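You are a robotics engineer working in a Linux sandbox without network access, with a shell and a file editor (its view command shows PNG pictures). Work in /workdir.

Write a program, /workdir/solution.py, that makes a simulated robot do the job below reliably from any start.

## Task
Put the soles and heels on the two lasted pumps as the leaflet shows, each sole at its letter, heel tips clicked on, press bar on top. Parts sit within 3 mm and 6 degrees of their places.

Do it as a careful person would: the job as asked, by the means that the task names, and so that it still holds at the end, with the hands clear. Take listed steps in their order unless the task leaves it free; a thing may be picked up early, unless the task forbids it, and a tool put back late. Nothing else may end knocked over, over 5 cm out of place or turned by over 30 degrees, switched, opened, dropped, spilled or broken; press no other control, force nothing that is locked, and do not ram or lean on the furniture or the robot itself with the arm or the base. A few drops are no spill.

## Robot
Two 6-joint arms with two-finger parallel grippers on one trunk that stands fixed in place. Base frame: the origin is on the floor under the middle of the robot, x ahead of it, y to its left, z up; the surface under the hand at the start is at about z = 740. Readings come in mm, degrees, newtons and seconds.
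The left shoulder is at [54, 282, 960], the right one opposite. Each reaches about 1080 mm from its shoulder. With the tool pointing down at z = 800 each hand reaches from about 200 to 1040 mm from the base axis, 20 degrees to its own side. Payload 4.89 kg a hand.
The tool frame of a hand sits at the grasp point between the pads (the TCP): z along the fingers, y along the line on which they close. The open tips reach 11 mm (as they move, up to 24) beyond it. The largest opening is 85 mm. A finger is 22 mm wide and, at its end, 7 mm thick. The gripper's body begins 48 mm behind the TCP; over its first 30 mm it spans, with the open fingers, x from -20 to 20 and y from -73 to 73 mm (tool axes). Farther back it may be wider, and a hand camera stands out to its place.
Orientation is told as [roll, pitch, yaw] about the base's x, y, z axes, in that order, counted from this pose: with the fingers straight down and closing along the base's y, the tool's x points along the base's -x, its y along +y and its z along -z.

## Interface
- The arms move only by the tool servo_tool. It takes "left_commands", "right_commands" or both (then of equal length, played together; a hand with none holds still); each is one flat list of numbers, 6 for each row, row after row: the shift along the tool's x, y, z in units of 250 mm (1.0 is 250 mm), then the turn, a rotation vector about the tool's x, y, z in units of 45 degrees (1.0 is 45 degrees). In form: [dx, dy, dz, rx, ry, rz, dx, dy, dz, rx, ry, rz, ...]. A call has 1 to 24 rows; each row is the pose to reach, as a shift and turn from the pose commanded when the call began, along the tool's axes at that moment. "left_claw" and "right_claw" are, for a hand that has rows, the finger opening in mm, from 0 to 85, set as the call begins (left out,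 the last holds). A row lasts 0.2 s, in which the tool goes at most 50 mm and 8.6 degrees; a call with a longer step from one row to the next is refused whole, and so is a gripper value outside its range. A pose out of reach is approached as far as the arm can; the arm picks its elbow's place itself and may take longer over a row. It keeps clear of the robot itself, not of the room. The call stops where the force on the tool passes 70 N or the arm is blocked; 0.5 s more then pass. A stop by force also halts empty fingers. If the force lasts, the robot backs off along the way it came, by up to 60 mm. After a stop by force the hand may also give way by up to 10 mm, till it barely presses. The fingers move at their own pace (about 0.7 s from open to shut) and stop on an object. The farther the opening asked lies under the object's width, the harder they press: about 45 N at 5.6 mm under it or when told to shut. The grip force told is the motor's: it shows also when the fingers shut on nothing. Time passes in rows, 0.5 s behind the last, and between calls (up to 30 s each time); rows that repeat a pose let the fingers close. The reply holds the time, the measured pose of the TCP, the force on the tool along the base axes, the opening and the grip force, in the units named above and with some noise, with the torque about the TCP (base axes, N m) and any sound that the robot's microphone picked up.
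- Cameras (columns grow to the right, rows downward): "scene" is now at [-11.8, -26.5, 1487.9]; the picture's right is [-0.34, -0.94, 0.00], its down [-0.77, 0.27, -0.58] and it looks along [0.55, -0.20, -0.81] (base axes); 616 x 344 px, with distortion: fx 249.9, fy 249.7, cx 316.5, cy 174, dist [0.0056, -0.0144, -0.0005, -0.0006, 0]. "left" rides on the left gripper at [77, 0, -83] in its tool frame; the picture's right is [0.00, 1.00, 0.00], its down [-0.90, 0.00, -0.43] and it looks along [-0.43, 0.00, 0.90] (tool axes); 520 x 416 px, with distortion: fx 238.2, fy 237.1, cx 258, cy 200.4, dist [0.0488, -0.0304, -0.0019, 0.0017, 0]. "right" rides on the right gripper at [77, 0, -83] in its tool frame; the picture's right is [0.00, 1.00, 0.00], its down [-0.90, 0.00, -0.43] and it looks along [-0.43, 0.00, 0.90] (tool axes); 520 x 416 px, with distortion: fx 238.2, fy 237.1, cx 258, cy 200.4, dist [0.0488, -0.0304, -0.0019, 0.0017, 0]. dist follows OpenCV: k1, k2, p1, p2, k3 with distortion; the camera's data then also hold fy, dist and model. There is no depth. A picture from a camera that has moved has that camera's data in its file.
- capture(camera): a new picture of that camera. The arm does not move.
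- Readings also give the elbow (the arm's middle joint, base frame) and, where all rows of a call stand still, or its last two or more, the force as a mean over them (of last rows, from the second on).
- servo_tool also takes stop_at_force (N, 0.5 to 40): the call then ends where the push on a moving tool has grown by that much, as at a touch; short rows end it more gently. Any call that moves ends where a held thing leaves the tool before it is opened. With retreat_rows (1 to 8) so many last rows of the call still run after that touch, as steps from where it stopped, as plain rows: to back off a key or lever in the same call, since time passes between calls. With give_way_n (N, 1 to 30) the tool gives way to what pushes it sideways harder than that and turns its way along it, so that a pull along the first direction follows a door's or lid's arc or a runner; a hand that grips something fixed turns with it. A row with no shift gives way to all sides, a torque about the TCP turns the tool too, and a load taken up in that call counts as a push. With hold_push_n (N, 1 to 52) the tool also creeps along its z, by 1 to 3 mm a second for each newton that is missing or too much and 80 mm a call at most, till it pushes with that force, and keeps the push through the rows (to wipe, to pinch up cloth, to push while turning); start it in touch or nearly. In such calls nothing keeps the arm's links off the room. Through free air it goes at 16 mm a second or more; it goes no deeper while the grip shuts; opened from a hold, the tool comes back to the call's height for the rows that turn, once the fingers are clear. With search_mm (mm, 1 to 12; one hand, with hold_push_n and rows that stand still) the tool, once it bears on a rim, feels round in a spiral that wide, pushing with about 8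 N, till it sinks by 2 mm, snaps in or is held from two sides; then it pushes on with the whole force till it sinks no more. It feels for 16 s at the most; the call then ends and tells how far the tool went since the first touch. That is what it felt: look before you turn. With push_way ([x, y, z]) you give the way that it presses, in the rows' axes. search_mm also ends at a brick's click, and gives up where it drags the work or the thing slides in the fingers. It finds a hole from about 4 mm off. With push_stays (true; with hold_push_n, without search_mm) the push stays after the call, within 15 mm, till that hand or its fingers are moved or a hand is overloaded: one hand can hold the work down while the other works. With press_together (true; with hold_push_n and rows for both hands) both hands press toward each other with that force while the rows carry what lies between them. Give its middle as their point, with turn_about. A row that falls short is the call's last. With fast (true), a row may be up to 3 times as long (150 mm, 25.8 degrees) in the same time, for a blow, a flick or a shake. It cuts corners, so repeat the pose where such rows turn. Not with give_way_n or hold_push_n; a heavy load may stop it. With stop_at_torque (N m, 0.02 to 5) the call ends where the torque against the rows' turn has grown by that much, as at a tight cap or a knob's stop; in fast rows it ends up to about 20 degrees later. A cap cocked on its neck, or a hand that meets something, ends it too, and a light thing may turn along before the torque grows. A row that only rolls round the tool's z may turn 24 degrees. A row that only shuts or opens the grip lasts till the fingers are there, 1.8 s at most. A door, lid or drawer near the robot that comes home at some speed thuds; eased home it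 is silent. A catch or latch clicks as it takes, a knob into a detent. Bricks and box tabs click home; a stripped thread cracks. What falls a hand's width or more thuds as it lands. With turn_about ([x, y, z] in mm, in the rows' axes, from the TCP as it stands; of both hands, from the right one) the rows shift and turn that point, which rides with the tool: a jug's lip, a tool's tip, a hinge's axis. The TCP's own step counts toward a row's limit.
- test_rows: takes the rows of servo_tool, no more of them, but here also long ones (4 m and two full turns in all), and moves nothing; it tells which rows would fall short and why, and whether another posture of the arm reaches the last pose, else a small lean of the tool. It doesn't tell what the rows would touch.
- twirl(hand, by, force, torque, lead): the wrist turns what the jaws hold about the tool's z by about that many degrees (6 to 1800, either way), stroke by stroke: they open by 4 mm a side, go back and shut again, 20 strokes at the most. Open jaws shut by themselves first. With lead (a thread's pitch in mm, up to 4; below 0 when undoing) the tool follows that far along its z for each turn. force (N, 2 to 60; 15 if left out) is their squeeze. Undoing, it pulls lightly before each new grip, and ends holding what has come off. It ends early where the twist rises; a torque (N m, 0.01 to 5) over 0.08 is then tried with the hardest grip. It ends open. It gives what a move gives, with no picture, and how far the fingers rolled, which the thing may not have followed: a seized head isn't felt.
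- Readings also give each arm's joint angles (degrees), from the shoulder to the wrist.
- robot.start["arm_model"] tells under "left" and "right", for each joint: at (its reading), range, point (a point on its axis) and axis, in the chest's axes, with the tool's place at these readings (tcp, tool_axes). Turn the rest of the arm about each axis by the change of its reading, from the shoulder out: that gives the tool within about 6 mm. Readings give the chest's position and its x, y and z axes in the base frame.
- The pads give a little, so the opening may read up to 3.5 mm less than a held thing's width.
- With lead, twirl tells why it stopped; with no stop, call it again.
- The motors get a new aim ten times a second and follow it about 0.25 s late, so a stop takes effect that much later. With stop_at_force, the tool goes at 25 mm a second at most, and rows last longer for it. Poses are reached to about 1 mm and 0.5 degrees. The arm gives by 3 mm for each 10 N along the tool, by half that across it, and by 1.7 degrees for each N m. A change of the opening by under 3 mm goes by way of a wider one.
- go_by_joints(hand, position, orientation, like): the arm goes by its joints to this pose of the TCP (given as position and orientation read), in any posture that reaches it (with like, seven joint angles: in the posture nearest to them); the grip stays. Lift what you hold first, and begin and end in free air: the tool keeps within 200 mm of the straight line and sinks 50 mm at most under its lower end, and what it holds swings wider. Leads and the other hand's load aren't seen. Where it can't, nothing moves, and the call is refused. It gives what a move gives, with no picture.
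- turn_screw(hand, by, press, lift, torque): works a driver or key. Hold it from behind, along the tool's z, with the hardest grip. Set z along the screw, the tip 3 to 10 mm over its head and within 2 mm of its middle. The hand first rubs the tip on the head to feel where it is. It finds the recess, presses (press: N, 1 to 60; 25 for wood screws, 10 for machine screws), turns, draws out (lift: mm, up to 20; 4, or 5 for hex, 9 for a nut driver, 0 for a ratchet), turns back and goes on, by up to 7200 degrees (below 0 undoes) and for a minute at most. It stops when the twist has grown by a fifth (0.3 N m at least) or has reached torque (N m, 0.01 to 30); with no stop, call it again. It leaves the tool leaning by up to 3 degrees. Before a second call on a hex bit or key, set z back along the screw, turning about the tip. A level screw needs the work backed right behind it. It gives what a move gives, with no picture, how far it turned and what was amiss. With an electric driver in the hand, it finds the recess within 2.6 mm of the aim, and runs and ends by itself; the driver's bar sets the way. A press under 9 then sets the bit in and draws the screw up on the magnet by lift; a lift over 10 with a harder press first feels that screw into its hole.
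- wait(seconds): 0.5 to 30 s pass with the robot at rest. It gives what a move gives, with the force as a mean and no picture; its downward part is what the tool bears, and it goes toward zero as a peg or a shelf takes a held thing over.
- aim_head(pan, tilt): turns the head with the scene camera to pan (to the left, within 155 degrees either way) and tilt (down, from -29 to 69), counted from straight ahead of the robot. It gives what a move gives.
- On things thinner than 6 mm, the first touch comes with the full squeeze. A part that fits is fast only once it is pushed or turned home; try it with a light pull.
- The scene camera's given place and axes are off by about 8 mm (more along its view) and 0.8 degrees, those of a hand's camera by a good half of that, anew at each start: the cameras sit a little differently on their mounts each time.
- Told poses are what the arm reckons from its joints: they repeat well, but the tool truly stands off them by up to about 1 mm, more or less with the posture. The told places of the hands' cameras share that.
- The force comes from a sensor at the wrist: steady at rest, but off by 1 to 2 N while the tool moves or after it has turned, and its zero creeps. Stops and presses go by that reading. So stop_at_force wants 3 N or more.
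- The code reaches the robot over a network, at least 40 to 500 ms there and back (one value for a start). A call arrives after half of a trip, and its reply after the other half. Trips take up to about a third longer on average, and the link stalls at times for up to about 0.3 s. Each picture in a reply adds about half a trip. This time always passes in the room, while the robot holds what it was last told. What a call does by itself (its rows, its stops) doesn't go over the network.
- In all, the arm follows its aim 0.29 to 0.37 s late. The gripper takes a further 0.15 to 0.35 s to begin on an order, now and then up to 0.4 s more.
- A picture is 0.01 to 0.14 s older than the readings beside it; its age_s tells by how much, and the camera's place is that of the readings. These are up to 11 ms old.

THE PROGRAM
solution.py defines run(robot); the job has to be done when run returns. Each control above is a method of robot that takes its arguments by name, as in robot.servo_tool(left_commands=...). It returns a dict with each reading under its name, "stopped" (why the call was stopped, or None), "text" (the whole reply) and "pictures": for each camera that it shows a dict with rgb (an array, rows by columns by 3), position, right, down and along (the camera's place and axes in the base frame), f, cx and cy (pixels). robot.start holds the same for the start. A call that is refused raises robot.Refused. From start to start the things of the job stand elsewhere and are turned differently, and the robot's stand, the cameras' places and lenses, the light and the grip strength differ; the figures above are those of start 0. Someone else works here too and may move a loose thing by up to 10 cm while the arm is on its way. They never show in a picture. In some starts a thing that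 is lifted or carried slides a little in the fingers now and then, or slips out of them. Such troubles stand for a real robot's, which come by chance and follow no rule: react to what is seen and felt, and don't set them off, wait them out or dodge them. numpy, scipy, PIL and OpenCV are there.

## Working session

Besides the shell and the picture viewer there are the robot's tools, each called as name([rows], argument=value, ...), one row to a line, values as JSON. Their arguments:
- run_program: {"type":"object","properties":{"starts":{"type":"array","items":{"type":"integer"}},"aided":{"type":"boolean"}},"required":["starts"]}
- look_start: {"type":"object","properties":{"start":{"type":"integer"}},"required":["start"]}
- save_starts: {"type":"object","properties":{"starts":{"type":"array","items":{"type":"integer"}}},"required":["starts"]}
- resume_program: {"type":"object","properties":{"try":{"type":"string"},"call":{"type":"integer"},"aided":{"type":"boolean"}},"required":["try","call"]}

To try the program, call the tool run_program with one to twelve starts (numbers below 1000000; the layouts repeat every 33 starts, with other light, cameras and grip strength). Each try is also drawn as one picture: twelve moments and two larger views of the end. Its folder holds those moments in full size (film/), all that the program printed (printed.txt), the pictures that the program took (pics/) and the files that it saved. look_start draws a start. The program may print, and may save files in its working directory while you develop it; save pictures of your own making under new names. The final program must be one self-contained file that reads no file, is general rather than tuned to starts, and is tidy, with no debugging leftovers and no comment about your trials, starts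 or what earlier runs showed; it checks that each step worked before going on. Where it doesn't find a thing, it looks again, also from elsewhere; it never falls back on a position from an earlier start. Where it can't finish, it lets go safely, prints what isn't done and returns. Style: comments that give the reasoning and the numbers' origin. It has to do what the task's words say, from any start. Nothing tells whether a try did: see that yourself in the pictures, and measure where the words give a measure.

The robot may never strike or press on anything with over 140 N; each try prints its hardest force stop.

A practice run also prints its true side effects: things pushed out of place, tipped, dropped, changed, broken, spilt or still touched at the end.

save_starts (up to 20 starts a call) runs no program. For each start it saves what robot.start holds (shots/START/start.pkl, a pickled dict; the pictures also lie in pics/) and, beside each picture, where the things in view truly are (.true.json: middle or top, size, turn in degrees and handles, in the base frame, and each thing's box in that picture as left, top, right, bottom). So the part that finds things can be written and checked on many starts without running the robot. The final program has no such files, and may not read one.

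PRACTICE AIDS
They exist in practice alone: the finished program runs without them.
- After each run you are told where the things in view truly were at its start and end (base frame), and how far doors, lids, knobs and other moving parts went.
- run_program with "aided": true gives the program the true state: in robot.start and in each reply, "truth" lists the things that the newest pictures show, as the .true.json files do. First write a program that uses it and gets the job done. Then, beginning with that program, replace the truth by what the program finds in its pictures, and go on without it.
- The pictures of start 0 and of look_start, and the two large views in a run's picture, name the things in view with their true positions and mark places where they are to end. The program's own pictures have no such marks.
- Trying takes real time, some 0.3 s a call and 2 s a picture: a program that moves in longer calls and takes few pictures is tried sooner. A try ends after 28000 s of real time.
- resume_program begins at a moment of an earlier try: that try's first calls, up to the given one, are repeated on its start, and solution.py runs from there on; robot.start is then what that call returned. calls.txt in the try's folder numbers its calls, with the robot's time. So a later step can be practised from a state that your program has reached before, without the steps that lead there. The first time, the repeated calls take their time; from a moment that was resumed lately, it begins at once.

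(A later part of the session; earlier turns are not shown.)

```bash
cd /workdir; cat src/f_arm.py src/g_world.py src/h_look.py
```

```text
# ------------------------------------------------------------------------------------------------
# The arms
# ------------------------------------------------------------------------------------------------

DOWN = np.diag([-1.0, 1.0, -1.0, 1.0])  # the tool at orientation [0, 0, 0]
# Link lengths, from the arm model that the robot tells.
UPPER_ARM, FOREARM, WRIST_SIDE, WRIST_LINK, WRIST_TO_TCP = 425.0, 392.0, 134.0, 100.0, 242.0
ROLL_LIMIT = 168.0  # the last joint ends at 175


class Hand:
    """One arm: what it was told, what it reads, and where its links stand for a pose of the tool."""

    def __init__(self, robot, name, events):
        self.robot, self.name, self.events = robot, name, events
        self.side = 1 if name == "left" else -1
        self.base = np.add(robot.start["chest position"], robot.start["arm_model"][name]["point"][0])
        self.mount_error = np.eye(4)
        self.offset = np.zeros(3)  # makes this arm's reckoning agree with the other's
        self.greens = []  # the bench's colour in each of this camera's pictures
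        self.grip = None  # while it holds something
        self.shunned = []  # places of the wrist that the arm failed to reach
        self.read(robot.start)
        self.claw = 85.0

    def read(self, reply):
        self.reply = reply
        self.pose = shift(np.add(reply[self.name + "_position"], self.offset))
        self.pose[:3, :3] = (Rotation.from_euler("xyz", reply[self.name + "_orientation"], degrees=True).as_matrix()
                             @ DOWN[:3, :3])
        self.opening = float(reply[self.name + "_grip_width"])
        self.force = np.array(reply[self.name + "_wrist_force"], float)
        self.events += [str(reply[key]) for key in ("heard", "stopped") if reply.get(key)]

    def correct(self, offset):
        self.offset = self.offset + offset
        self.pose = shift(offset) @ self.pose

    def look(self):
        return Picture(self.robot.capture(camera=self.name)["pictures"][self.name], self)

    def play(self, poses, **options):
        """Run through the poses, a row each. Gives the reason if that was stopped."""
        for first in range(0, max(len(poses) - 1, 1), 23):  # each further call begins with the last one's end
            if first and max(gap(self.pose, poses[first])) > 8:
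                return "it fell short"
            rows = [inverse(self.pose) @ pose for pose in poses[first:first + 24]]
            numbers = np.concatenate([np.r_[row[:3, 3] / 250, rotation_vector(row) / 45] for row in rows])
            try:
                self.read(self.robot.servo_tool(**{self.name + "_commands": numbers.tolist()}, **options))
            except self.robot.Refused as refusal:
                return str(refusal)
            if self.reply["stopped"]:
                return self.reply["stopped"]
        return None

    def set_claw(self, opening):
        self.claw = float(np.clip(opening, 0, 85))
        self.play([self.pose], **{self.name + "_claw": self.claw})

    def feel(self, goal, force, stride=1.5, way=-UP):
        """Go slowly along a line to the goal, till something pushes back. Says whether that happened."""
        left = max((goal - self.pose)[:3, 3] @ unit(way), 0)
        rests = np.linspace(left, 0, int(left / stride) + 2)[1:]
        return bool(self.play([shift(-rest * unit(way)) @ goal for rest in rests], stop_at_force=force))

    def push(self, force, **options):
        self.play([self.pose] * 4, hold_push_n=force, push_way=(-UP @ self.pose[:3, :3]).tolist(), **options)

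    def rise(self, height, step=15.0):
        self.play(self.line(shift(height * UP) @ self.pose, step))

    def line(self, goal, step=40.0, twist=8.0):
        """Rows along the straight way to the goal."""
        distance, degrees = gap(self.pose, goal)
        count = int(max(1, np.ceil(distance / step), np.ceil(degrees / twist)))
        way = inverse(self.pose) @ goal
        return [self.pose @ shift(way[:3, 3] * k / count) @ turn(rotation_vector(way) * k / count)
                for k in range(1, count + 1)]

    def wrist_axes(self, position, pointing):
        """The wrist's centre, the normal of the arm's plane, and the last but one joint's axis."""
        wrist = position - WRIST_TO_TCP * pointing - self.base
        out = np.maximum(np.hypot(wrist[..., 0], wrist[..., 1]), WRIST_SIDE + 1)
        bearing = np.arctan2(wrist[..., 1], wrist[..., 0]) + self.side * np.arcsin(WRIST_SIDE / out)
        normal = np.stack([-np.sin(bearing), np.cos(bearing), 0 * bearing], -1)
        return wrist, normal, unit(np.cross(pointing, normal))

    def posture(self, poses):
        """For poses of the tool: balls that hold the links, the last joint's angle, and the leeway left."""
        position, pointing = poses[..., :3, 3], poses[..., :3, 2]
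        wrist, normal, axis = self.wrist_axes(position, pointing)
        knuckle = wrist - WRIST_LINK * axis
        end = knuckle + self.side * 127 * normal  # of the forearm
        ahead = np.cross(normal, UP)
        out = np.sum(end * ahead, -1)
        span = np.hypot(out, end[..., 2])
        raised = np.arctan2(end[..., 2], out) + np.arccos(np.clip(
            (UPPER_ARM ** 2 + span ** 2 - FOREARM ** 2) / (2 * UPPER_ARM * span), -1, 1))
        elbow = UPPER_ARM * (np.cos(raised)[..., None] * ahead + np.sin(raised)[..., None] * UP)
        roll = np.degrees(np.arctan2(np.sum(poses[..., :3, 1] * axis, -1), -np.sum(poses[..., :3, 0] * axis, -1)))
        # Neither stretched nor folded up, and away from the wrist's singular posture.
        leeway = np.min([805 - span, span - 215, out - 130, 2 * (ROLL_LIMIT - np.abs(roll)),
                         200 * (0.9 - np.abs(np.sum(pointing * normal, -1)))], 0)
        balls = np.stack([elbow, (elbow + end) / 2, end, knuckle, wrist, wrist + 60 * pointing,
                          wrist + 115 * pointing], -2) + self.base
        return balls, roll, leeway

    BALL_RADII = np.array([70, 45, 60, 60, 60, 44, 46.0])

    def with_roll(self, position, pointing, roll):
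        """The tool pose that has this angle of the last joint."""
        pointing = unit(pointing)
        axis = self.wrist_axes(np.asarray(position, float), pointing)[2]
        pose = shift(position)
        pose[:3, :3] = np.c_[-axis, np.cross(axis, pointing), pointing]
        return pose @ turn([0, 0, roll])

    def sweep(self, start, goal, step=45.0):
        """Rows from one pose to another, turning the way round that the last joint allows."""
        rolls = self.posture(np.array([start, goal]))[1]
        count = int(max(1, gap(start, goal)[0] / step + 1, abs(rolls[1] - rolls[0]) / 10))
        while True:
            poses = [self.with_roll(start[:3, 3] * (1 - t) + goal[:3, 3] * t, start[:3, 2] * (1 - t) + goal[:3, 2] * t,
                                    rolls[0] * (1 - t) + rolls[1] * t) for t in np.linspace(0, 1, count + 1)]
            widest = max(gap(a, b)[1] for a, b in zip(poses, poses[1:]))
            if widest < 8.3:
                return poses[1:]
            count = int(count * widest / 8.2) + 1


# ------------------------------------------------------------------------------------------------
# The workplace: what stands where, and how the hands get about in it
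# ------------------------------------------------------------------------------------------------

class Setback(Exception):
    """A step did not work out; the caller looks again and tries anew."""


class Workplace:
    def __init__(self, robot):
        self.robot = robot
        self.events = []        # sounds and reasons for stops since the fingers last closed on a part
        self.hands = [Hand(robot, name, self.events) for name in ("right", "left")]
        self.right = self.hands[0]  # the jig stands to its side: only this hand reaches all of it
        self.jig, self.jig_pose = Jig(), None
        self.things = []
        self.phantoms = []      # sightings that a closer look did not bear out
        self.doubted = []       # poses of parts that the last look before gripping did not bear out
        self.failed_grips = []
        self.random = np.random.default_rng(0)

    def other(self, hand):
        return self.hands[hand is self.right]

    def noticed(self, *words):
        return any(word in event for word in words for event in self.events)

    def distance(self, points, without=None, reach=30):
        """Distance of points from everything known; exact up to `reach`."""
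        shape, points = points.shape[:-1], points.reshape(-1, 3)
        local = apply(inverse(self.jig_pose), points)
        out = np.minimum(self.jig.room_distance(local), points[:, 2] - BENCH)
        low = np.flatnonzero(local[:, 2] < POST_TOP + 10 + reach)
        if len(low):
            points, local = points[low], local[low]
            near = (np.abs(local[:, 0] - 95) < 125 + reach) & (np.abs(local[:, 1]) < 120 + reach)
            out[low[near]] = np.minimum(out[low[near]], self.jig.distance(local[near]))
            first, last = points.min(0) - reach, points.max(0) + reach
            for thing in self.things:
                if thing is not without and np.all(thing.low < last) and np.all(thing.high > first):
                    near = thing.encloses(points, reach)
                    if near.any():
                        out[low[near]] = np.minimum(out[low[near]], thing.distance(points[near], reach))
        return out.reshape(shape)

    def link_room(self, hand, poses):
        """How much room the links have, beyond 10 mm for the roughness of their model."""
        balls, _, leeway = hand.posture(poses)
        other = self.other(hand)
        parked = self.rest_pose(other)
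        others = np.vstack([other.posture(parked)[0], apply(parked, [0, 0, -60]), other.base])
        apart = np.linalg.norm(balls[..., None, :] - others, axis=-1) - np.r_[other.BALL_RADII + 50, 160, 200]
        room = (np.minimum(self.distance(balls, reach=90), apart.min(-1)) - hand.BALL_RADII - 10).min(-1)
        return np.where(leeway > 0, room, np.minimum(room, leeway))

    def arm_room(self, hand, poses):
        """The same for choosing where to go, which also leaves out what the arm has failed to reach."""
        room = self.link_room(hand, poses)
        for wrist in hand.shunned:
            room[np.linalg.norm(poses[:, :3, 3] - WRIST_TO_TCP * poses[:, :3, 2] - wrist, axis=1) < 60] = -1
        return room

    def room(self, poses, points, without=None):
        """For each pose of the tool, how much room these points of it have."""
        return self.distance(apply_each(poses, points), without).min(1)

    def clearance(self, hand, poses, openings=()):
        poses = np.reshape(poses, (-1, 4, 4))
        points = [part for opening in (hand.opening, *openings)
                  for part in (finger_points(opening)[::2], body_points(opening))]
        if hand.grip:
            points.append(apply(inverse(hand.grip.tool), hand.grip.kind.skin))
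        return np.minimum(self.link_room(hand, poses), self.room(poses, np.vstack(points)))

    def stations(self, hand, pose):
        """Poses by which to leave or near this one: over it, nearer to the robot, or back along the tool."""
        place, pointing, roll = pose[:3, 3], pose[:3, 2], hand.posture(pose)[1]
        middle = np.array([450.0, self.jig_pose[1, 3] / 2 + hand.side * 170, 1080.0])
        stations = [(np.r_[place[:2], max(place[2], height)] * (1 - pull) + middle * pull, pull) for height, pull in
                    ((0, 0), (880, 0), (970, 0), (880, 0.25), (1020, 0.1), (900, 0.6), (0, 1))]
        stations += [(place - 150 * pointing, 0), (place + [-130, 0, 40], 0)]
        return [hand.with_roll(position, pointing * (1 - pull) - UP * pull, roll) for position, pull in stations]

    def route(self, hand, goal):
        """Rows to the goal that keep 15 mm from everything; less only near an end that has less itself."""
        ends = np.array([hand.pose, goal])
        at_ends, (outward, inward) = self.clearance(hand, ends), (self.stations(hand, end) for end in ends)
        best = -8, None
        for i, j in sorted(itertools.product(range(len(outward)), repeat=2), key=sum):
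            stations = [hand.pose, outward[i], inward[j], goal]
            legs = [leg for leg in zip(stations, stations[1:]) if max(gap(*leg)) > 0.01]
            poses = np.array([goal] + [pose for leg in legs for pose in hand.sweep(*leg, step=16)])
            away = np.linalg.norm(poses[:, None, :3, 3] - ends[:, :3, 3], axis=-1)
            wanted, room = np.minimum((at_ends - 2 + 0.1 * away).min(1), 15), self.clearance(hand, poses)
            if (room - wanted).min() > best[0] and np.all(room > np.minimum(wanted - 3, 1)):
                best = (room - wanted).min(), legs
            if best[0] >= 0:
                break
        if best[1] is None:
            raise Setback("no clear way for the %s hand" % hand.name)
        return [pose for leg in best[1] for pose in hand.sweep(*leg)]

    def move(self, hand, goal, claw=None):
        """Go to the goal. The fingers travel at the narrower of their old and new openings."""
        if claw is not None and claw < hand.claw:
            hand.set_claw(claw)
        stopped = hand.play(self.route(hand, goal) + [goal])
        if stopped or max(gap(hand.pose, goal)) > 5:
            if not stopped or "left the tool" not in stopped:
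                hand.shunned.append(apply(goal, -WRIST_TO_TCP * UP))
            raise Setback("the %s hand did not get there: %s" % (hand.name, stopped or "it fell short"))
        if claw is not None and claw > hand.claw:
            hand.set_claw(claw)

    def rest_pose(self, hand):
        """Out of the other hand's way and, on the right, with the wrist well off the wall."""
        y = 600 if hand.side > 0 else max(-520, self.jig_pose[1, 3] - 220)
        return shift(380, y, 1120) @ DOWN

    def use(self, hand):
        other = self.other(hand)
        if gap(other.pose, self.rest_pose(other))[0] > 40:
            self.move(other, self.rest_pose(other))

    def viewpoint(self, hand, points, distance, used=(), slant=20, roll=None, margin=15):
        """The best pose of the tool for seeing the points, and what speaks against it.

        The view should be no more than `slant` off the vertical, and 35 degrees from those in `used`.
        """
        target = points.mean(0)
        stretch = np.repeat([1.0, 1.25, 1.6, 2.1], len(VIEWS))
        poses = np.tile(VIEWS, (4, 1, 1))
        back = -poses[:, :3, :3] @ GAZE
        eyes = target + back * stretch[:, None] * distance
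        poses[:, :3, 3] = eyes - poses[:, :3, :3] @ MOUNT[:3, 3]
        fit_for_use = self.arm_room(hand, poses) > margin
        poses, back, eyes, stretch = (a[fit_for_use] for a in (poses, back, eyes, stretch))
        points = thinned(points, 10)
        seen = np.einsum("npi,nij->npj", points - eyes[:, None], poses[:, :3, :3] @ MOUNT[:3, :3])
        across, down = np.abs(seen[..., 0]) / seen[..., 2], seen[..., 1] / seen[..., 2]
        shown = (across < 0.95) & (down > -0.75) & (down < np.where(across < 0.25, 0.6, 0.2))  # past the fingers
        rays = points[:, None] + unit(eyes[:, None] - points)[:, :, None] * np.arange(30, 180, 18)[:, None]
        rays = apply(inverse(self.jig_pose), rays)
        shown &= np.minimum(self.jig.distance(rays), self.jig.room_distance(rays)).min(-1) > 0
        cost = (np.maximum(np.degrees(np.arccos(np.clip(back[:, 2], -1, 1))) - slant, 0) + 50 * (stretch - 1)
                + 100 * (1 - shown.mean(1)))
        rolls = hand.posture(poses)[1]
        cost += 0.05 * np.abs(rolls - hand.posture(hand.pose)[1]) if roll is None else 0.5 * np.abs(rolls - roll)
        for picture in used:
            apart = np.degrees(np.arccos(np.clip(back @ unit(picture.pose[:3, 3] - target), -1, 1)))
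            cost += 1.5 * np.maximum(35 - apart, 0)
        for i in np.argsort(cost)[:150]:
            if self.clearance(hand, poses[i], (0, 42, 85))[0] > margin:
                return poses[i], cost[i]
        return None, np.inf

    def view(self, hand, points, distance, **wishes):
        pose = self.viewpoint(hand, points, distance, **wishes)[0]
        if pose is None:
            raise Setback("the %s hand can't get a view" % hand.name)
        self.use(hand)
        self.move(hand, pose, 85)
        return hand.look()


# ------------------------------------------------------------------------------------------------
# Looking for the jig and the parts
# ------------------------------------------------------------------------------------------------

class Lookout(Workplace):
    def find_jig(self):
        """Find the jig roughly with the head's camera, then exactly, and the cameras' mounts with it."""
        picture = self.robot.start["pictures"]["scene"]
        for pan in (-20, 0, -40, 25, None):
            pose, score = spot_jig(Picture(picture), self.jig, shift(600, 0, BENCH + SEAT), 560, 8)
            if score > 0.45:
                self.jig_pose = pose
                break
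            if pan is None:
                raise Setback("the jig is not to be seen")
            for hand in self.hands:  # an arm may be in the way
                hand.play(hand.sweep(hand.pose, shift(380, hand.side * 380, 1130) @ DOWN))
            self.robot.aim_head(pan=pan, tilt=50)
            picture = self.robot.capture(camera="scene")["pictures"]["scene"]
        for hand in self.hands:
            pictures, first = [], hand is self.right
            # The jig has to show in different parts of the picture and with the wrist turned,
            # or a shifted or turned camera can't be told from a shifted or turned jig.
            for x, y, roll in ((-110, 0, -100), (0, 130, 0), (0, -130, 0), (-110, 0, 80), (0, 0, 160), (0, 0, 0)):
                with contextlib.suppress(Setback):
                    pictures.append(self.view(hand, apply(self.jig_pose, self.jig.pale + [x, y, 0]), 200,
                                              roll=roll, slant=10, margin=40 if first else 15))
            pose, share = calibrate(hand, pictures, self.jig, self.jig_pose)
            if share < 0.5:
                raise Setback("the %s camera doesn't show the jig" % hand.name)
            if first:
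                self.jig_pose = pose
            hand.correct(apply(self.jig_pose, self.jig.centre) - apply(pose, self.jig.centre))

    def loose(self, kind):
        return [thing for thing in self.things if thing.kind is kind and not thing.fitted]

    def nearer_hand(self, points, distance):
        return min(self.hands, key=lambda hand: self.viewpoint(hand, points, distance, slant=0)[1]
                   + 0.02 * np.linalg.norm(points.mean(0) - hand.base) + 3 * hand.side)

    def take_stock(self, scans, least=0.35):
        """Enter the scans' best sightings, as many as there are parts and no two in one place."""
        wanted = [kind for kind in STOCK if sum(thing.kind is kind for thing in self.things) < STOCK[kind]]
        found = [thing for scan in scans for kind in wanted for thing in scan.candidates(kind)]
        for new in sorted(found, key=lambda thing: -thing.merit):
            if (new.merit > least and sum(thing.kind is new.kind for thing in self.things) < STOCK[new.kind]
                    and not any(new.overlaps(thing) for thing in self.things if thing.kind in STOCK)
                    and not any(new.overlaps(thing) for thing in self.phantoms if new.merit < 0.65)):
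                self.things.append(new)

    def survey(self):
        """Look over the whole bench, each time from somewhat different places."""
        patch = np.array([[x, y, -SEAT] for x in (-130, 0, 130) for y in (-200, 0, 200)])
        scatter = 50 if self.things else 0
        pictures = []
        for hand in self.hands[::-1]:
            for x, y in ((-170, 120), (40, 120), (250, 150), (250, 350), (40, 350), (-170, 350)):
                aim = np.r_[[x, hand.side * y] + self.random.uniform(-scatter, scatter, 2), 0]
                with contextlib.suppress(Setback):
                    pictures.append(self.view(hand, apply(self.jig_pose, patch + aim), 330 - scatter, slant=10))
        scan = Scan(self, pictures, self.jig_pose[:2, 3] - [390, 490], self.jig_pose[:2, 3] + [420, 640],
                    [*STOCK, *BOARDS.values()])
        self.things = [thing for thing in self.things if thing.fitted] + [Thing(PLATE, self.jig_pose)]
        for side, board in BOARDS.items():
            self.things += [thing for thing in scan.candidates(board, 2)
                            if side * (thing.centre - self.jig_pose[:3, 3])[1] > 0][:1]
        self.take_stock([scan])
        self.things += scan.clutter(self.things)

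    def views_of(self, points, distance, count=3):
        hand, pictures = self.nearer_hand(points, distance), []
        for _ in range(count):
            pictures.append(self.view(hand, points, distance, used=pictures))
        return pictures

    def look_around(self, point):
        """Look anew at all that lies near a point: as far as a thing may have been moved, and more."""
        pictures = self.views_of(np.c_[circle(*point[:2], 130, 8), np.full(8, BENCH)], 290)
        scans = []
        if PLATE.body.across(apply(inverse(self.jig_pose), point)) < 40:  # it may lie on the shoes
            higher = self.views_of(apply(self.jig_pose, self.jig.maroon + 30 * UP), 270)
            middle = apply(self.jig_pose, self.jig.centre)
            scans = [Scan(self, higher, middle - 220, middle + 220, STOCK, BENCH + SEAT + height)
                     for height in (-24, -3, 18, 39)]
            pictures += higher
        self.things = [thing for thing in self.things if thing.kind not in STOCK or thing.fitted
                       or np.linalg.norm((thing.centre - point)[:2]) > 140]
        self.take_stock([Scan(self, pictures, point - 250, point + 250, STOCK)] + scans, 0.5)

    @staticmethod
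    def on_shoes(thing):
        return thing.centre[2] > BENCH + 60  # the boards' highest rests are 50 mm

    def look_closely(self, hand, thing, views=2):
        """The part as close views show it, or None where it isn't there."""
        kind, pictures = thing.kind, []
        floor = thing.low[2] - 3 if self.on_shoes(thing) else BENCH
        while True:
            pictures.append(self.view(hand, apply(thing.pose, kind.rim[:, 0]), 150 + 0.6 * kind.radius, used=pictures))
            if len(pictures) < views:
                continue
            scan = Scan(self, pictures, thing.centre - kind.radius - 40, thing.centre + kind.radius + 40, [kind], floor)
            expected = scan.verify(thing.guise, thing.pose, 1 if thing.fitted else 10)
            found = [new for new in scan.candidates(kind, 2) + [expected]
                     if not any(new.overlaps(old) for old in self.things if old.kind is kind and old is not thing)]
            best = max(found, key=lambda new: new.merit + 0.03 * (new is expected), default=None)
            if best and best.merit > (0.65 if len(pictures) == views else 0.55):
                reversed_ = kind is BAR and best.pose[:3, 0] @ thing.pose[:3, 0] < 0  # its ends are alike
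                return Thing(kind, best.pose @ turn([0, 0, 180]), best.merit) if reversed_ else best
            if len(pictures) > views:
                return None
```

```bash
cd /workdir; cat src/i_grip.py src/j_handle.py
```

```text
# ------------------------------------------------------------------------------------------------
# Choosing a grip
# ------------------------------------------------------------------------------------------------

def across(kind, x):
    """A site where the pads can take the part: its frame (on the underside, closing along y), width and height."""
    body, y = kind.body, kind.skin[np.abs(kind.skin[:, 0] - x) < 11, 1]
    slope = np.degrees(np.arctan2(body.bottom(x + 5) - body.bottom(x - 5), 10))
    return (shift(x, (y.min() + y.max()) / 2, body.bottom(x)) @ turn([0, -slope, 0]), np.ptp(y),
            float(body.top(x) - body.bottom(x)))


def lengthwise(kind):
    return flat([kind.centre[0], 0, 0], 90), kind.body.high[0] - kind.body.low[0], kind.body.high[2]


def grip_sites(kind, only_to_move):
    """The sites worth trying, each with a penalty."""
    if kind is SHANK:  # best near its holes, where an error in heading matters least
        sites = [(across(kind, x), 0 if only_to_move else 0.05 * abs(x - 10)) for x in (-8, 10, 28, 50, 75, 100)]
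        by_faces = [((frame @ shift(0, 0, STEEL / 2) @ turn([roll, 0, 0]) @ shift(0, 0, -7), STEEL, 14.0), 1)
                    for (frame, _, _), _ in sites for roll in (90, -90)]
        return sites + by_faces * only_to_move
    if kind in SOLES.values():  # where its sides are parallel
        return [(across(kind, x), penalty) for x, penalty in ((5, 3), (50, 0), (66, 1), (140, 4))]
    if kind is BAR:  # it is heavy, and would tip in the fingers
        return [(across(kind, x), abs(x) / 12) for x in (0, -30, 30, -60, 60)]
    if kind in (CORK, PAD):
        return [(lengthwise(kind), 0), (across(kind, -10), 4)]
    return [(across(kind, 8), 0), (lengthwise(kind), 2.5)]


class Grip:
    """The tool's pose in the part's frame, and what the planner has worked out for it."""

    def __init__(self, kind, tool, width, bite, cost):
        self.kind, self.tool, self.width, self.bite, self.cost = kind, tool, width, bite, cost
        self.hand = self.opening = self.way_in = self.way_out = self.goal = self.drop = None

    def over(self, height):
        """The tool's pose that holds the part so high over its goal."""
        return shift(height * UP) @ self.goal @ self.tool

    def height(self):
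        return (self.hand.pose @ inverse(self.tool))[2, 3] - self.goal[2, 3]


def possible_grips(thing, only_to_move):
    """The tool may lean about the line on which it closes; for a mere move also a little across it."""
    grips, enough = [], 5.5 if thing.kind is SHANK else 4.4  # a thin part pops out of the very tips
    for (frame, width, height), penalty in grip_sites(thing.kind, only_to_move):
        if (thing.pose @ frame)[2, 2] < -0.3 and only_to_move:
            frame = frame @ turn([180, 0, 0], np.array([0, 0, height / 2]))
        for roll, pitch in itertools.product((0, -6, 6, -13, 13, -24, 24, -34, 34) if only_to_move else (0,), range(-70, 71, 10)):
            lean = turn([roll, 0, 0]) @ turn([0, pitch, 0])
            slant = angle((thing.pose @ frame @ lean)[:3, 2], UP)
            if slant > 68:
                continue
            corner = 11 * np.clip(pitch / 25, -1, 1)  # a leaning pad grips with its lower corner
            rise = (11 - abs(corner)) * abs(np.sin(np.radians(pitch))) - width / 2 * abs(np.tan(np.radians(roll)))
            for bite, flip in itertools.product({2.4, 3.3, 4.4, 5.5, 7, max(height - 1.5, 3.3)}, (0, 180)):
                tool = (frame @ shift(0, 0, height - bite + rise) @ lean @ shift(-corner, 0, finger_reach(width))
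                        @ DOWN @ turn([0, 0, flip]))
                shallow = 2 * max(enough - bite, 0) + 0.25 * max(height - 1.5 - bite, 0) + 0.1 * max(bite - height, 0)
                cost = penalty + shallow + 0.06 * abs(pitch) + 0.2 * abs(roll) + 0.02 * slant
                grips.append(Grip(thing.kind, tool, width, bite, cost))
    return sorted(grips, key=lambda grip: grip.cost)


def along(pose, offsets, spacing=10):
    """The pose carried through these offsets, in small steps."""
    corners = np.vstack([np.zeros(3), offsets])
    return np.array([shift(point) @ pose for a, b in zip(corners, corners[1:])
                     for point in np.linspace(a, b, int(np.linalg.norm(b - a) / spacing) + 2)[1:]])


class Planner(Lookout):
    def ways_out(self, thing):
        """Ways to lift the part, with costs: straight up, or first aside from under a shoe or a ledge."""
        skin = thinned(thing.kind.skin, 80)
        near_jig = self.jig.distance(apply(inverse(self.jig_pose) @ thing.pose, skin)).min() < 70
        top = UP * (max(BENCH + SEAT + RISE - thing.low[2], 50) if near_jig else 50)
        ways = []
        for reach in (0, 20, 45, 80, 120):
            for aside, rise in itertools.product(circle(0, 0, reach, 16 if reach else 1), (8, 18)):
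                way = [rise * UP, np.r_[aside, rise], np.r_[aside, 0] + top]
                room = self.room(along(thing.pose, way), skin, thing)
                # It may brush along what it leans on at first.
                ways.append((reach / 30 + 1.5 * max(-room[:2].min(), 0) + 1.5 * max(3 - room[2:].min(), 0), way))
        return [way for way in sorted(ways, key=lambda way: way[0])[:12] if way[0] < 14]

    def check_pick(self, grip, thing, ways_out):
        """Fill in the opening and the ways in and out. Gives the cost of their tightness."""
        def body_room(poses, opening):
            return min(self.room(poses, body_points(opening)).min(), self.arm_room(grip.hand, poses).min() + 3)

        pose, choices = thing.pose @ grip.tool, []
        for play, way in itertools.product((8, 5, 3), (45 * UP, -45 * pose[:3, 2])):
            opening = min(grip.width + 2 * play, 85)
            poses = np.vstack([pose[None], along(pose, [3 * UP, way])])
            fingers = self.room(poses, finger_points(opening), thing)
            if fingers[0] > 0.3 and fingers[1:].min() > 1 and (body := body_room(poses, opening)) > 3:
                cost = 1.5 * max(3 - fingers[1:].min(), 0) + 0.3 * max(9 - body, 0) + 12 / play - 1.5
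                choices.append((cost, opening, way))
                if cost < 0.9:
                    break
        if choices:
            cost, grip.opening, grip.way_in = min(choices, key=lambda choice: choice[0])
            gripper = np.vstack([finger_points(grip.width)[::2], body_points(grip.width)])
            for further, grip.way_out in ways_out:
                poses = along(pose, grip.way_out, 15)
                if self.arm_room(grip.hand, poses).min() > 0 and self.room(poses, gripper, thing).min() > 2:
                    return cost + further
        return np.inf

    def check_place(self, grip, step):
        """Fill in the goal, and how far over it the fingers have to let go. Gives the cost."""
        camera = grip.tool @ MOUNT
        guide = np.array([0.0, 0.0, 0.0]) if step.kind is not BAR else grip.tool[:3, 3] * [1, 0, 0]
        seen = apply(inverse(camera), guide)
        cost = (0.15 * max(angle(camera[:3, 3] - guide, UP) - 45, 0)  # the camera has to see it in the fingers
                + 10 * max(abs(seen[1] / seen[2] + 0.1) - 0.5, 0))
        heights = np.array([0, 1, 2, 3, 4, 5, 6, 7, 8, 10, 12, 15, 25, 35, step.entry + 25])
        for place in step.places:
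            goal = self.jig_pose @ place
            poses = np.array([shift(0, 0, height) @ goal @ grip.tool for height in heights])
            arm = self.arm_room(grip.hand, np.vstack([poses[[0, -1]], [poses[0] @ turn(tip) for tip in 4 * np.r_[np.eye(3), -np.eye(3)]]])).min()
            if arm < 0:
                continue
            fingers = self.room(poses, np.vstack([finger_points(grip.width), finger_points(grip.width + 8)]))
            grip.drop = heights[np.argmax(fingers > -0.4)]
            body = self.room(poses[heights >= grip.drop], body_points(grip.width + 8)).min()
            if grip.drop <= 10 and fingers[heights >= grip.drop + 3].min() > 1.5 and body > 4:
                grip.goal = goal
                return cost + (0.5 if step.pinned else 1.2) * grip.drop + 0.2 * max(10 - body, 0)
        return np.inf

    def best_grip(self, thing, step=None, hands=None, limit=30.0):
        """The cheapest grip that takes the part to its place or, with no step, just off its spot."""
        best, grips = None, possible_grips(thing, step is None)
        ways_out = self.ways_out(thing)
        if not grips or not ways_out:
            return None
        poses, widths = thing.pose @ np.array([grip.tool for grip in grips]), np.array([grip.width for grip in grips])
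        for hand in hands or self.hands:
            roomy = self.arm_room(hand, poses) > 0
            for width in set(widths):
                for points, least in ((body_points(width)[::3], 3), (finger_points(width + 6), 0.3)):
                    some = roomy & (widths == width)
                    roomy[some] = self.room(poses[some], points, thing) > least
            for grip in map(copy.copy, itertools.compress(grips, roomy)):
                if grip.cost + ways_out[0][0] >= limit:
                    break
                grip.hand = hand
                grip.cost += 3 * sum(old.kind is grip.kind and old.hand is hand and grip.bite <= old.bite
                                     and max(gap(old.tool, grip.tool)) < 12
                                     for old in self.failed_grips)
                if step:
                    grip.cost += self.check_place(grip, step)
                if grip.cost + ways_out[0][0] < limit:
                    grip.cost += self.check_pick(grip, thing, ways_out)
                    if grip.cost < limit:
                        best, limit = grip, grip.cost - 0.2
        return best

    def best_stroke(self, thing, length=60):
        """A hand and its poses for pushing the part, with shut fingers, to where there is more room over it."""
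        skin, fingers = apply(thing.pose, thing.kind.skin), apply_each(VIEWS, finger_points(0))
        lowest = fingers[..., 2].min(1)
        tips = fingers[..., 2] < lowest[:, None] + max(np.ptp(skin[:, 2]), 5)
        middles = np.sum(fingers * tips[..., None], 1) / tips.sum(1)[:, None]
        ways = unit(np.c_[circle(0, 0, 1, 24), np.zeros(24)])
        overhead = thing.centre + length * ways[:, None] + np.outer((100, 130, 160, 270), UP)
        merits = self.distance(overhead, thing, 150).mean(1) + self.random.uniform(0, 8, len(ways))
        for way in ways[np.argsort(-merits)]:
            if self.room(along(shift(2.5 * UP) @ thing.pose, [length * way]), thing.kind.skin, thing).min() < 0.5:
                continue
            poses = VIEWS.copy()
            ahead = np.where(tips, (fingers - middles[:, None]) @ way, 0).max(1)
            poses[:, :3, 3] = thing.centre - middles + np.outer(((skin - thing.centre) @ way).min() - 6 - ahead, way)
            poses[:, 2, 3] = skin[:, 2].min() + 1.5 - lowest
            for hand in self.hands:
                reached = poses[self.arm_room(hand, poses) > 0]
                for pose in sorted(reached, key=lambda pose: pose[2, 2]):
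                    path = along(shift(25 * UP) @ pose, [-25 * UP, length * way - 25 * UP, length * way], 8)
                    if (self.arm_room(hand, path).min() > 0 and self.room(path, body_points(0)).min() > 4
                            and self.room(path, finger_points(0), thing).min() > 0):
                        return hand, pose, length * way
        raise Setback("the fingers can't get at the " + thing.kind.name)

    def free_spot(self, grip):
        """A pose on the open bench, within the right hand's easy reach, to lay the part down in."""
        kind, hand = grip.kind, grip.hand
        lying = turn([0, 20.5 if kind is SHANK else 11 if kind in SOLES.values() else 0, 0])
        spots = np.mgrid[320:600:20, -520:260:20, 0:1].reshape(3, -1).T + [0, 0, BENCH]
        spots = spots[self.arm_room(self.right, np.array([shift(spot + 30 * UP) @ DOWN for spot in spots])) > 30]
        spots = spots[np.linalg.norm((spots - self.right.base)[:, :2], axis=1) < 780]
        gripper = np.vstack([finger_points(grip.width + 10), body_points(grip.width + 10)])
        for roll in (0, 12, -12, 24, -24, 36, -36, 90, -90):  # less than flat where the grip allows no more
            choices = []
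            for heading in range(0, 360, 20):
                pose = turn([0, 0, heading]) @ lying @ turn([roll, 0, 0])
                pose[:3, 3] = -np.r_[apply(pose, kind.centre)[:2], apply(pose, kind.skin)[:, 2].min()]
                fall = max(0.3 - apply(pose @ grip.tool, gripper)[:, 2].min(), 0)
                if fall > 12:
                    break
                poses = np.array([shift(spot + fall * UP) @ pose for spot in spots])
                poses = poses[self.arm_room(hand, poses @ grip.tool) > 15]
                poses = poses[self.arm_room(hand, shift(50 * UP) @ poses @ grip.tool) > 15]
                if not len(poses):
                    continue
                points = np.vstack([kind.skin, kind.face, apply(grip.tool, gripper[::4])])
                points = points[apply(pose, points)[:, 2] < 55]
                around = self.open_bench(apply_each(poses, points)[..., :2]).min(1)
                merit = np.minimum(around, 40) - 0.03 * np.linalg.norm(poses[:, :3, 3] - hand.pose[:3, 3], axis=1)
                choices.append((merit.max(), around[merit.argmax()], poses[merit.argmax()]))
            if choices:
                _, around, pose = max(choices, key=lambda choice: choice[0])
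                if around > 6:
                    return pose
        raise Setback("no free spot for the " + kind.name)

    def open_bench(self, points):
        """How far points lie from anything that stands on the bench, as seen from above."""
        corner, taken = np.array([0, -1000]), np.ones((1000, 550), np.uint8)
        for thing in self.things:
            cv2.fillConvexPoly(taken, cv2.convexHull(np.int32((apply(thing.pose, thing.kind.skin)[:, :2] - corner) / 2)), 0)
        taken[:, :125] = 0  # the bench's front edge is at x = 195; stay 55 mm behind it
        return 2 * sample(cv2.distanceTransform(taken, cv2.DIST_L2, 5), (points - corner) / 2)


# ------------------------------------------------------------------------------------------------
# Taking, holding and laying down a part
# ------------------------------------------------------------------------------------------------

class Handler(Planner):
    def confirm(self, hand, thing):
        new = self.look_closely(hand, thing)
        self.things.remove(thing)
        if new is None:
            self.phantoms.append(thing)
            self.look_around(thing.centre)
            raise Setback("the %s is not where it was seen" % thing.kind.name)
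        self.things.append(new)
        return new

    def neighbour(self, thing, points, reach):
        """The loose part, other than this one, that is nearest to the points, if it is within reach."""
        others = [(other.distance(points).min(), other) for other in self.things
                  if other.kind in STOCK and not other.fitted and other is not thing]
        return min(others + [(reach, None)], key=lambda other: other[0])[1]

    def plan(self, thing, step):
        """A grip that puts the part on or, if there is no good one, a grip to move it to open bench."""
        grip = step and self.best_grip(thing, step)
        if not grip or grip.cost > 10:
            grip = self.best_grip(thing, limit=grip.cost - 7 if grip else 40) or grip
        return grip

    def take(self, thing, step, depth=0):
        """Take the part, or else what is in its way. Gives the grip; it has a goal if it is for the step.

        The hand that will take it looks at it first, since the two arms' errors differ.
        """
        face = apply(thing.pose, thing.kind.face)
        blocker = self.neighbour(thing, np.vstack([face + height * UP for height in (2, 4, 6)]), 0)
        looked = []
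        while not blocker or depth > 1:
            grip = self.plan(thing, step)
            hand = grip.hand if grip else self.nearer_hand(apply(thing.pose, thing.kind.skin), 200)
            if hand not in looked:
                thing = self.confirm(hand, thing)
                looked.append(hand)
            elif grip:
                self.pick(thing, grip)
                return grip
            else:
                blocker = self.neighbour(thing, apply(thing.pose, thing.kind.skin), 35)
                if not blocker or depth > 1:
                    self.rake(thing)
                    raise Setback("there was no room to grip the %s; it has been pushed out" % thing.kind.name)
        return self.take(blocker, None, depth + 1)

    def rake(self, thing):
        hand, pose, stroke = self.best_stroke(thing)
        self.use(hand)
        self.move(hand, shift(25 * UP) @ pose, 0)
        if hand.feel(pose, 5, 2):
            pose = shift(UP) @ hand.pose
        hand.feel(shift(stroke) @ pose, 6, 3, stroke)
        self.things.remove(thing)
        self.things.append(Thing(thing.guise, shift(0.85 * (hand.pose - pose)[:3, 3]) @ thing.pose))
        hand.play([*along(hand.pose, [-0.05 * stroke, 25 * UP])])

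    def pick(self, thing, grip):
        hand, pose, name = grip.hand, thing.pose @ grip.tool, thing.kind.name
        above = shift(grip.way_in) @ pose
        self.use(hand)
        self.move(hand, above, grip.opening)
        if not any(max(gap(thing.pose, doubted)) < 3 for doubted in self.doubted):
            picture = hand.look()
            seen, share = fit(thing.guise, thing.pose, [picture], spread=(0.5, 0.5, 0.5, 1, 1, 1))
            if share < 0.3 or gap(seen, thing.pose, thing.kind.centre)[0] > 2.5:
                self.doubted.append(thing.pose)  # if a new look finds it there again, this view is just poor
                raise Setback("the %s seems to have been moved" % name)
        self.failed_grips.append(grip)
        if not hand.feel(shift(grip.way_in / 6) @ pose, 6, 4, -grip.way_in):
            hand.feel(pose, 6, 1.5, -grip.way_in)
        if gap(hand.pose, pose)[0] > 2.5:
            hand.play(hand.line(above))
            raise Setback("the fingers met something over the " + name)
        self.events.clear()
        hand.set_claw(grip.width - 10)
        if not -4.5 < hand.opening - grip.width < 3 or self.noticed("left the tool"):
            hand.set_claw(grip.opening)
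            hand.play(hand.line(above))
            raise Setback("the fingers did not close on the %s as they should" % name)
        self.things.remove(thing)
        hand.grip = grip
        hand.play([*along(hand.pose, grip.way_out[:1], 4), *along(hand.pose, grip.way_out, 15)[1:]])
        if self.lost(grip):
            raise Setback("the %s slipped out" % name)
        self.failed_grips.pop()
        with contextlib.suppress(Setback):  # it may not stand out from what lies behind it here
            self.sight(grip, 0.65)

    def lost(self, grip):
        return grip.hand.opening < grip.width - 6 or self.noticed("left the tool")

    def sight(self, grip, least=0.35):
        """See how the part sits in the fingers. Says whether it has slid by more than a trifle.

        One picture hardly tells the distance, so the part is taken to have moved as little as explains it.
        """
        if self.lost(grip):
            raise Setback("the %s slipped out" % grip.kind.name)
        picture, tips = grip.hand.look(), UP * finger_reach(grip.width)
        best = -1, None
        for slide, pitch in itertools.product((0, -4, 4, -9, 9), (0, -10, 10, -22, 22)):
            guess = shift(slide, 0, 0) @ turn([0, pitch, 0], tips) @ inverse(grip.tool)
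            pose, share = fit(grip.kind, picture.tool @ guess, [picture], (6, 4, 2.5, 1.5, 1.5),
                              (0.35, 0.35, 0.8, 2, 2, 2), pivot=apply(grip.tool, tips))
            best = max(best, (share - 0.12 * bool(slide or pitch), pose), key=lambda trial: trial[0])
            if best[0] > 0.65:
                break
        if best[0] < least:
            raise Setback("the %s is not to be made out in the fingers" % grip.kind.name)
        before, grip.tool = grip.tool, inverse(best[1]) @ picture.tool
        distance, degrees = gap(inverse(before), inverse(grip.tool))
        return distance > 2 or degrees > 4

    @staticmethod
    def let_go(grip):
        hand = grip.hand
        hand.set_claw(max(grip.width, hand.opening) + 8)
        hand.grip = None
        hand.play([shift(height * UP) @ hand.pose for height in (2, 6, 14, 30, 45)])

    def lay_down(self, grip):
        grip.goal = self.free_spot(grip)
        self.move(grip.hand, grip.over(30))
        if not grip.hand.feel(grip.over(6), 5, 4):
            grip.hand.feel(grip.over(0), 5)
        self.let_go(grip)
        self.things.append(Thing(grip.kind, grip.goal))

    def free_hands(self):
        """Lay down what a hand still holds, and look for what it has lost."""
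        for hand in self.hands:
            if hand.grip and not self.lost(hand.grip):
                self.lay_down(hand.grip)
            if hand.grip:
                point, hand.grip = apply(hand.pose @ inverse(hand.grip.tool), hand.grip.kind.centre), None
                hand.set_claw(hand.claw)  # the loss may still be about to stop a call
                hand.rise(30, 10)
                self.look_around(point)
```

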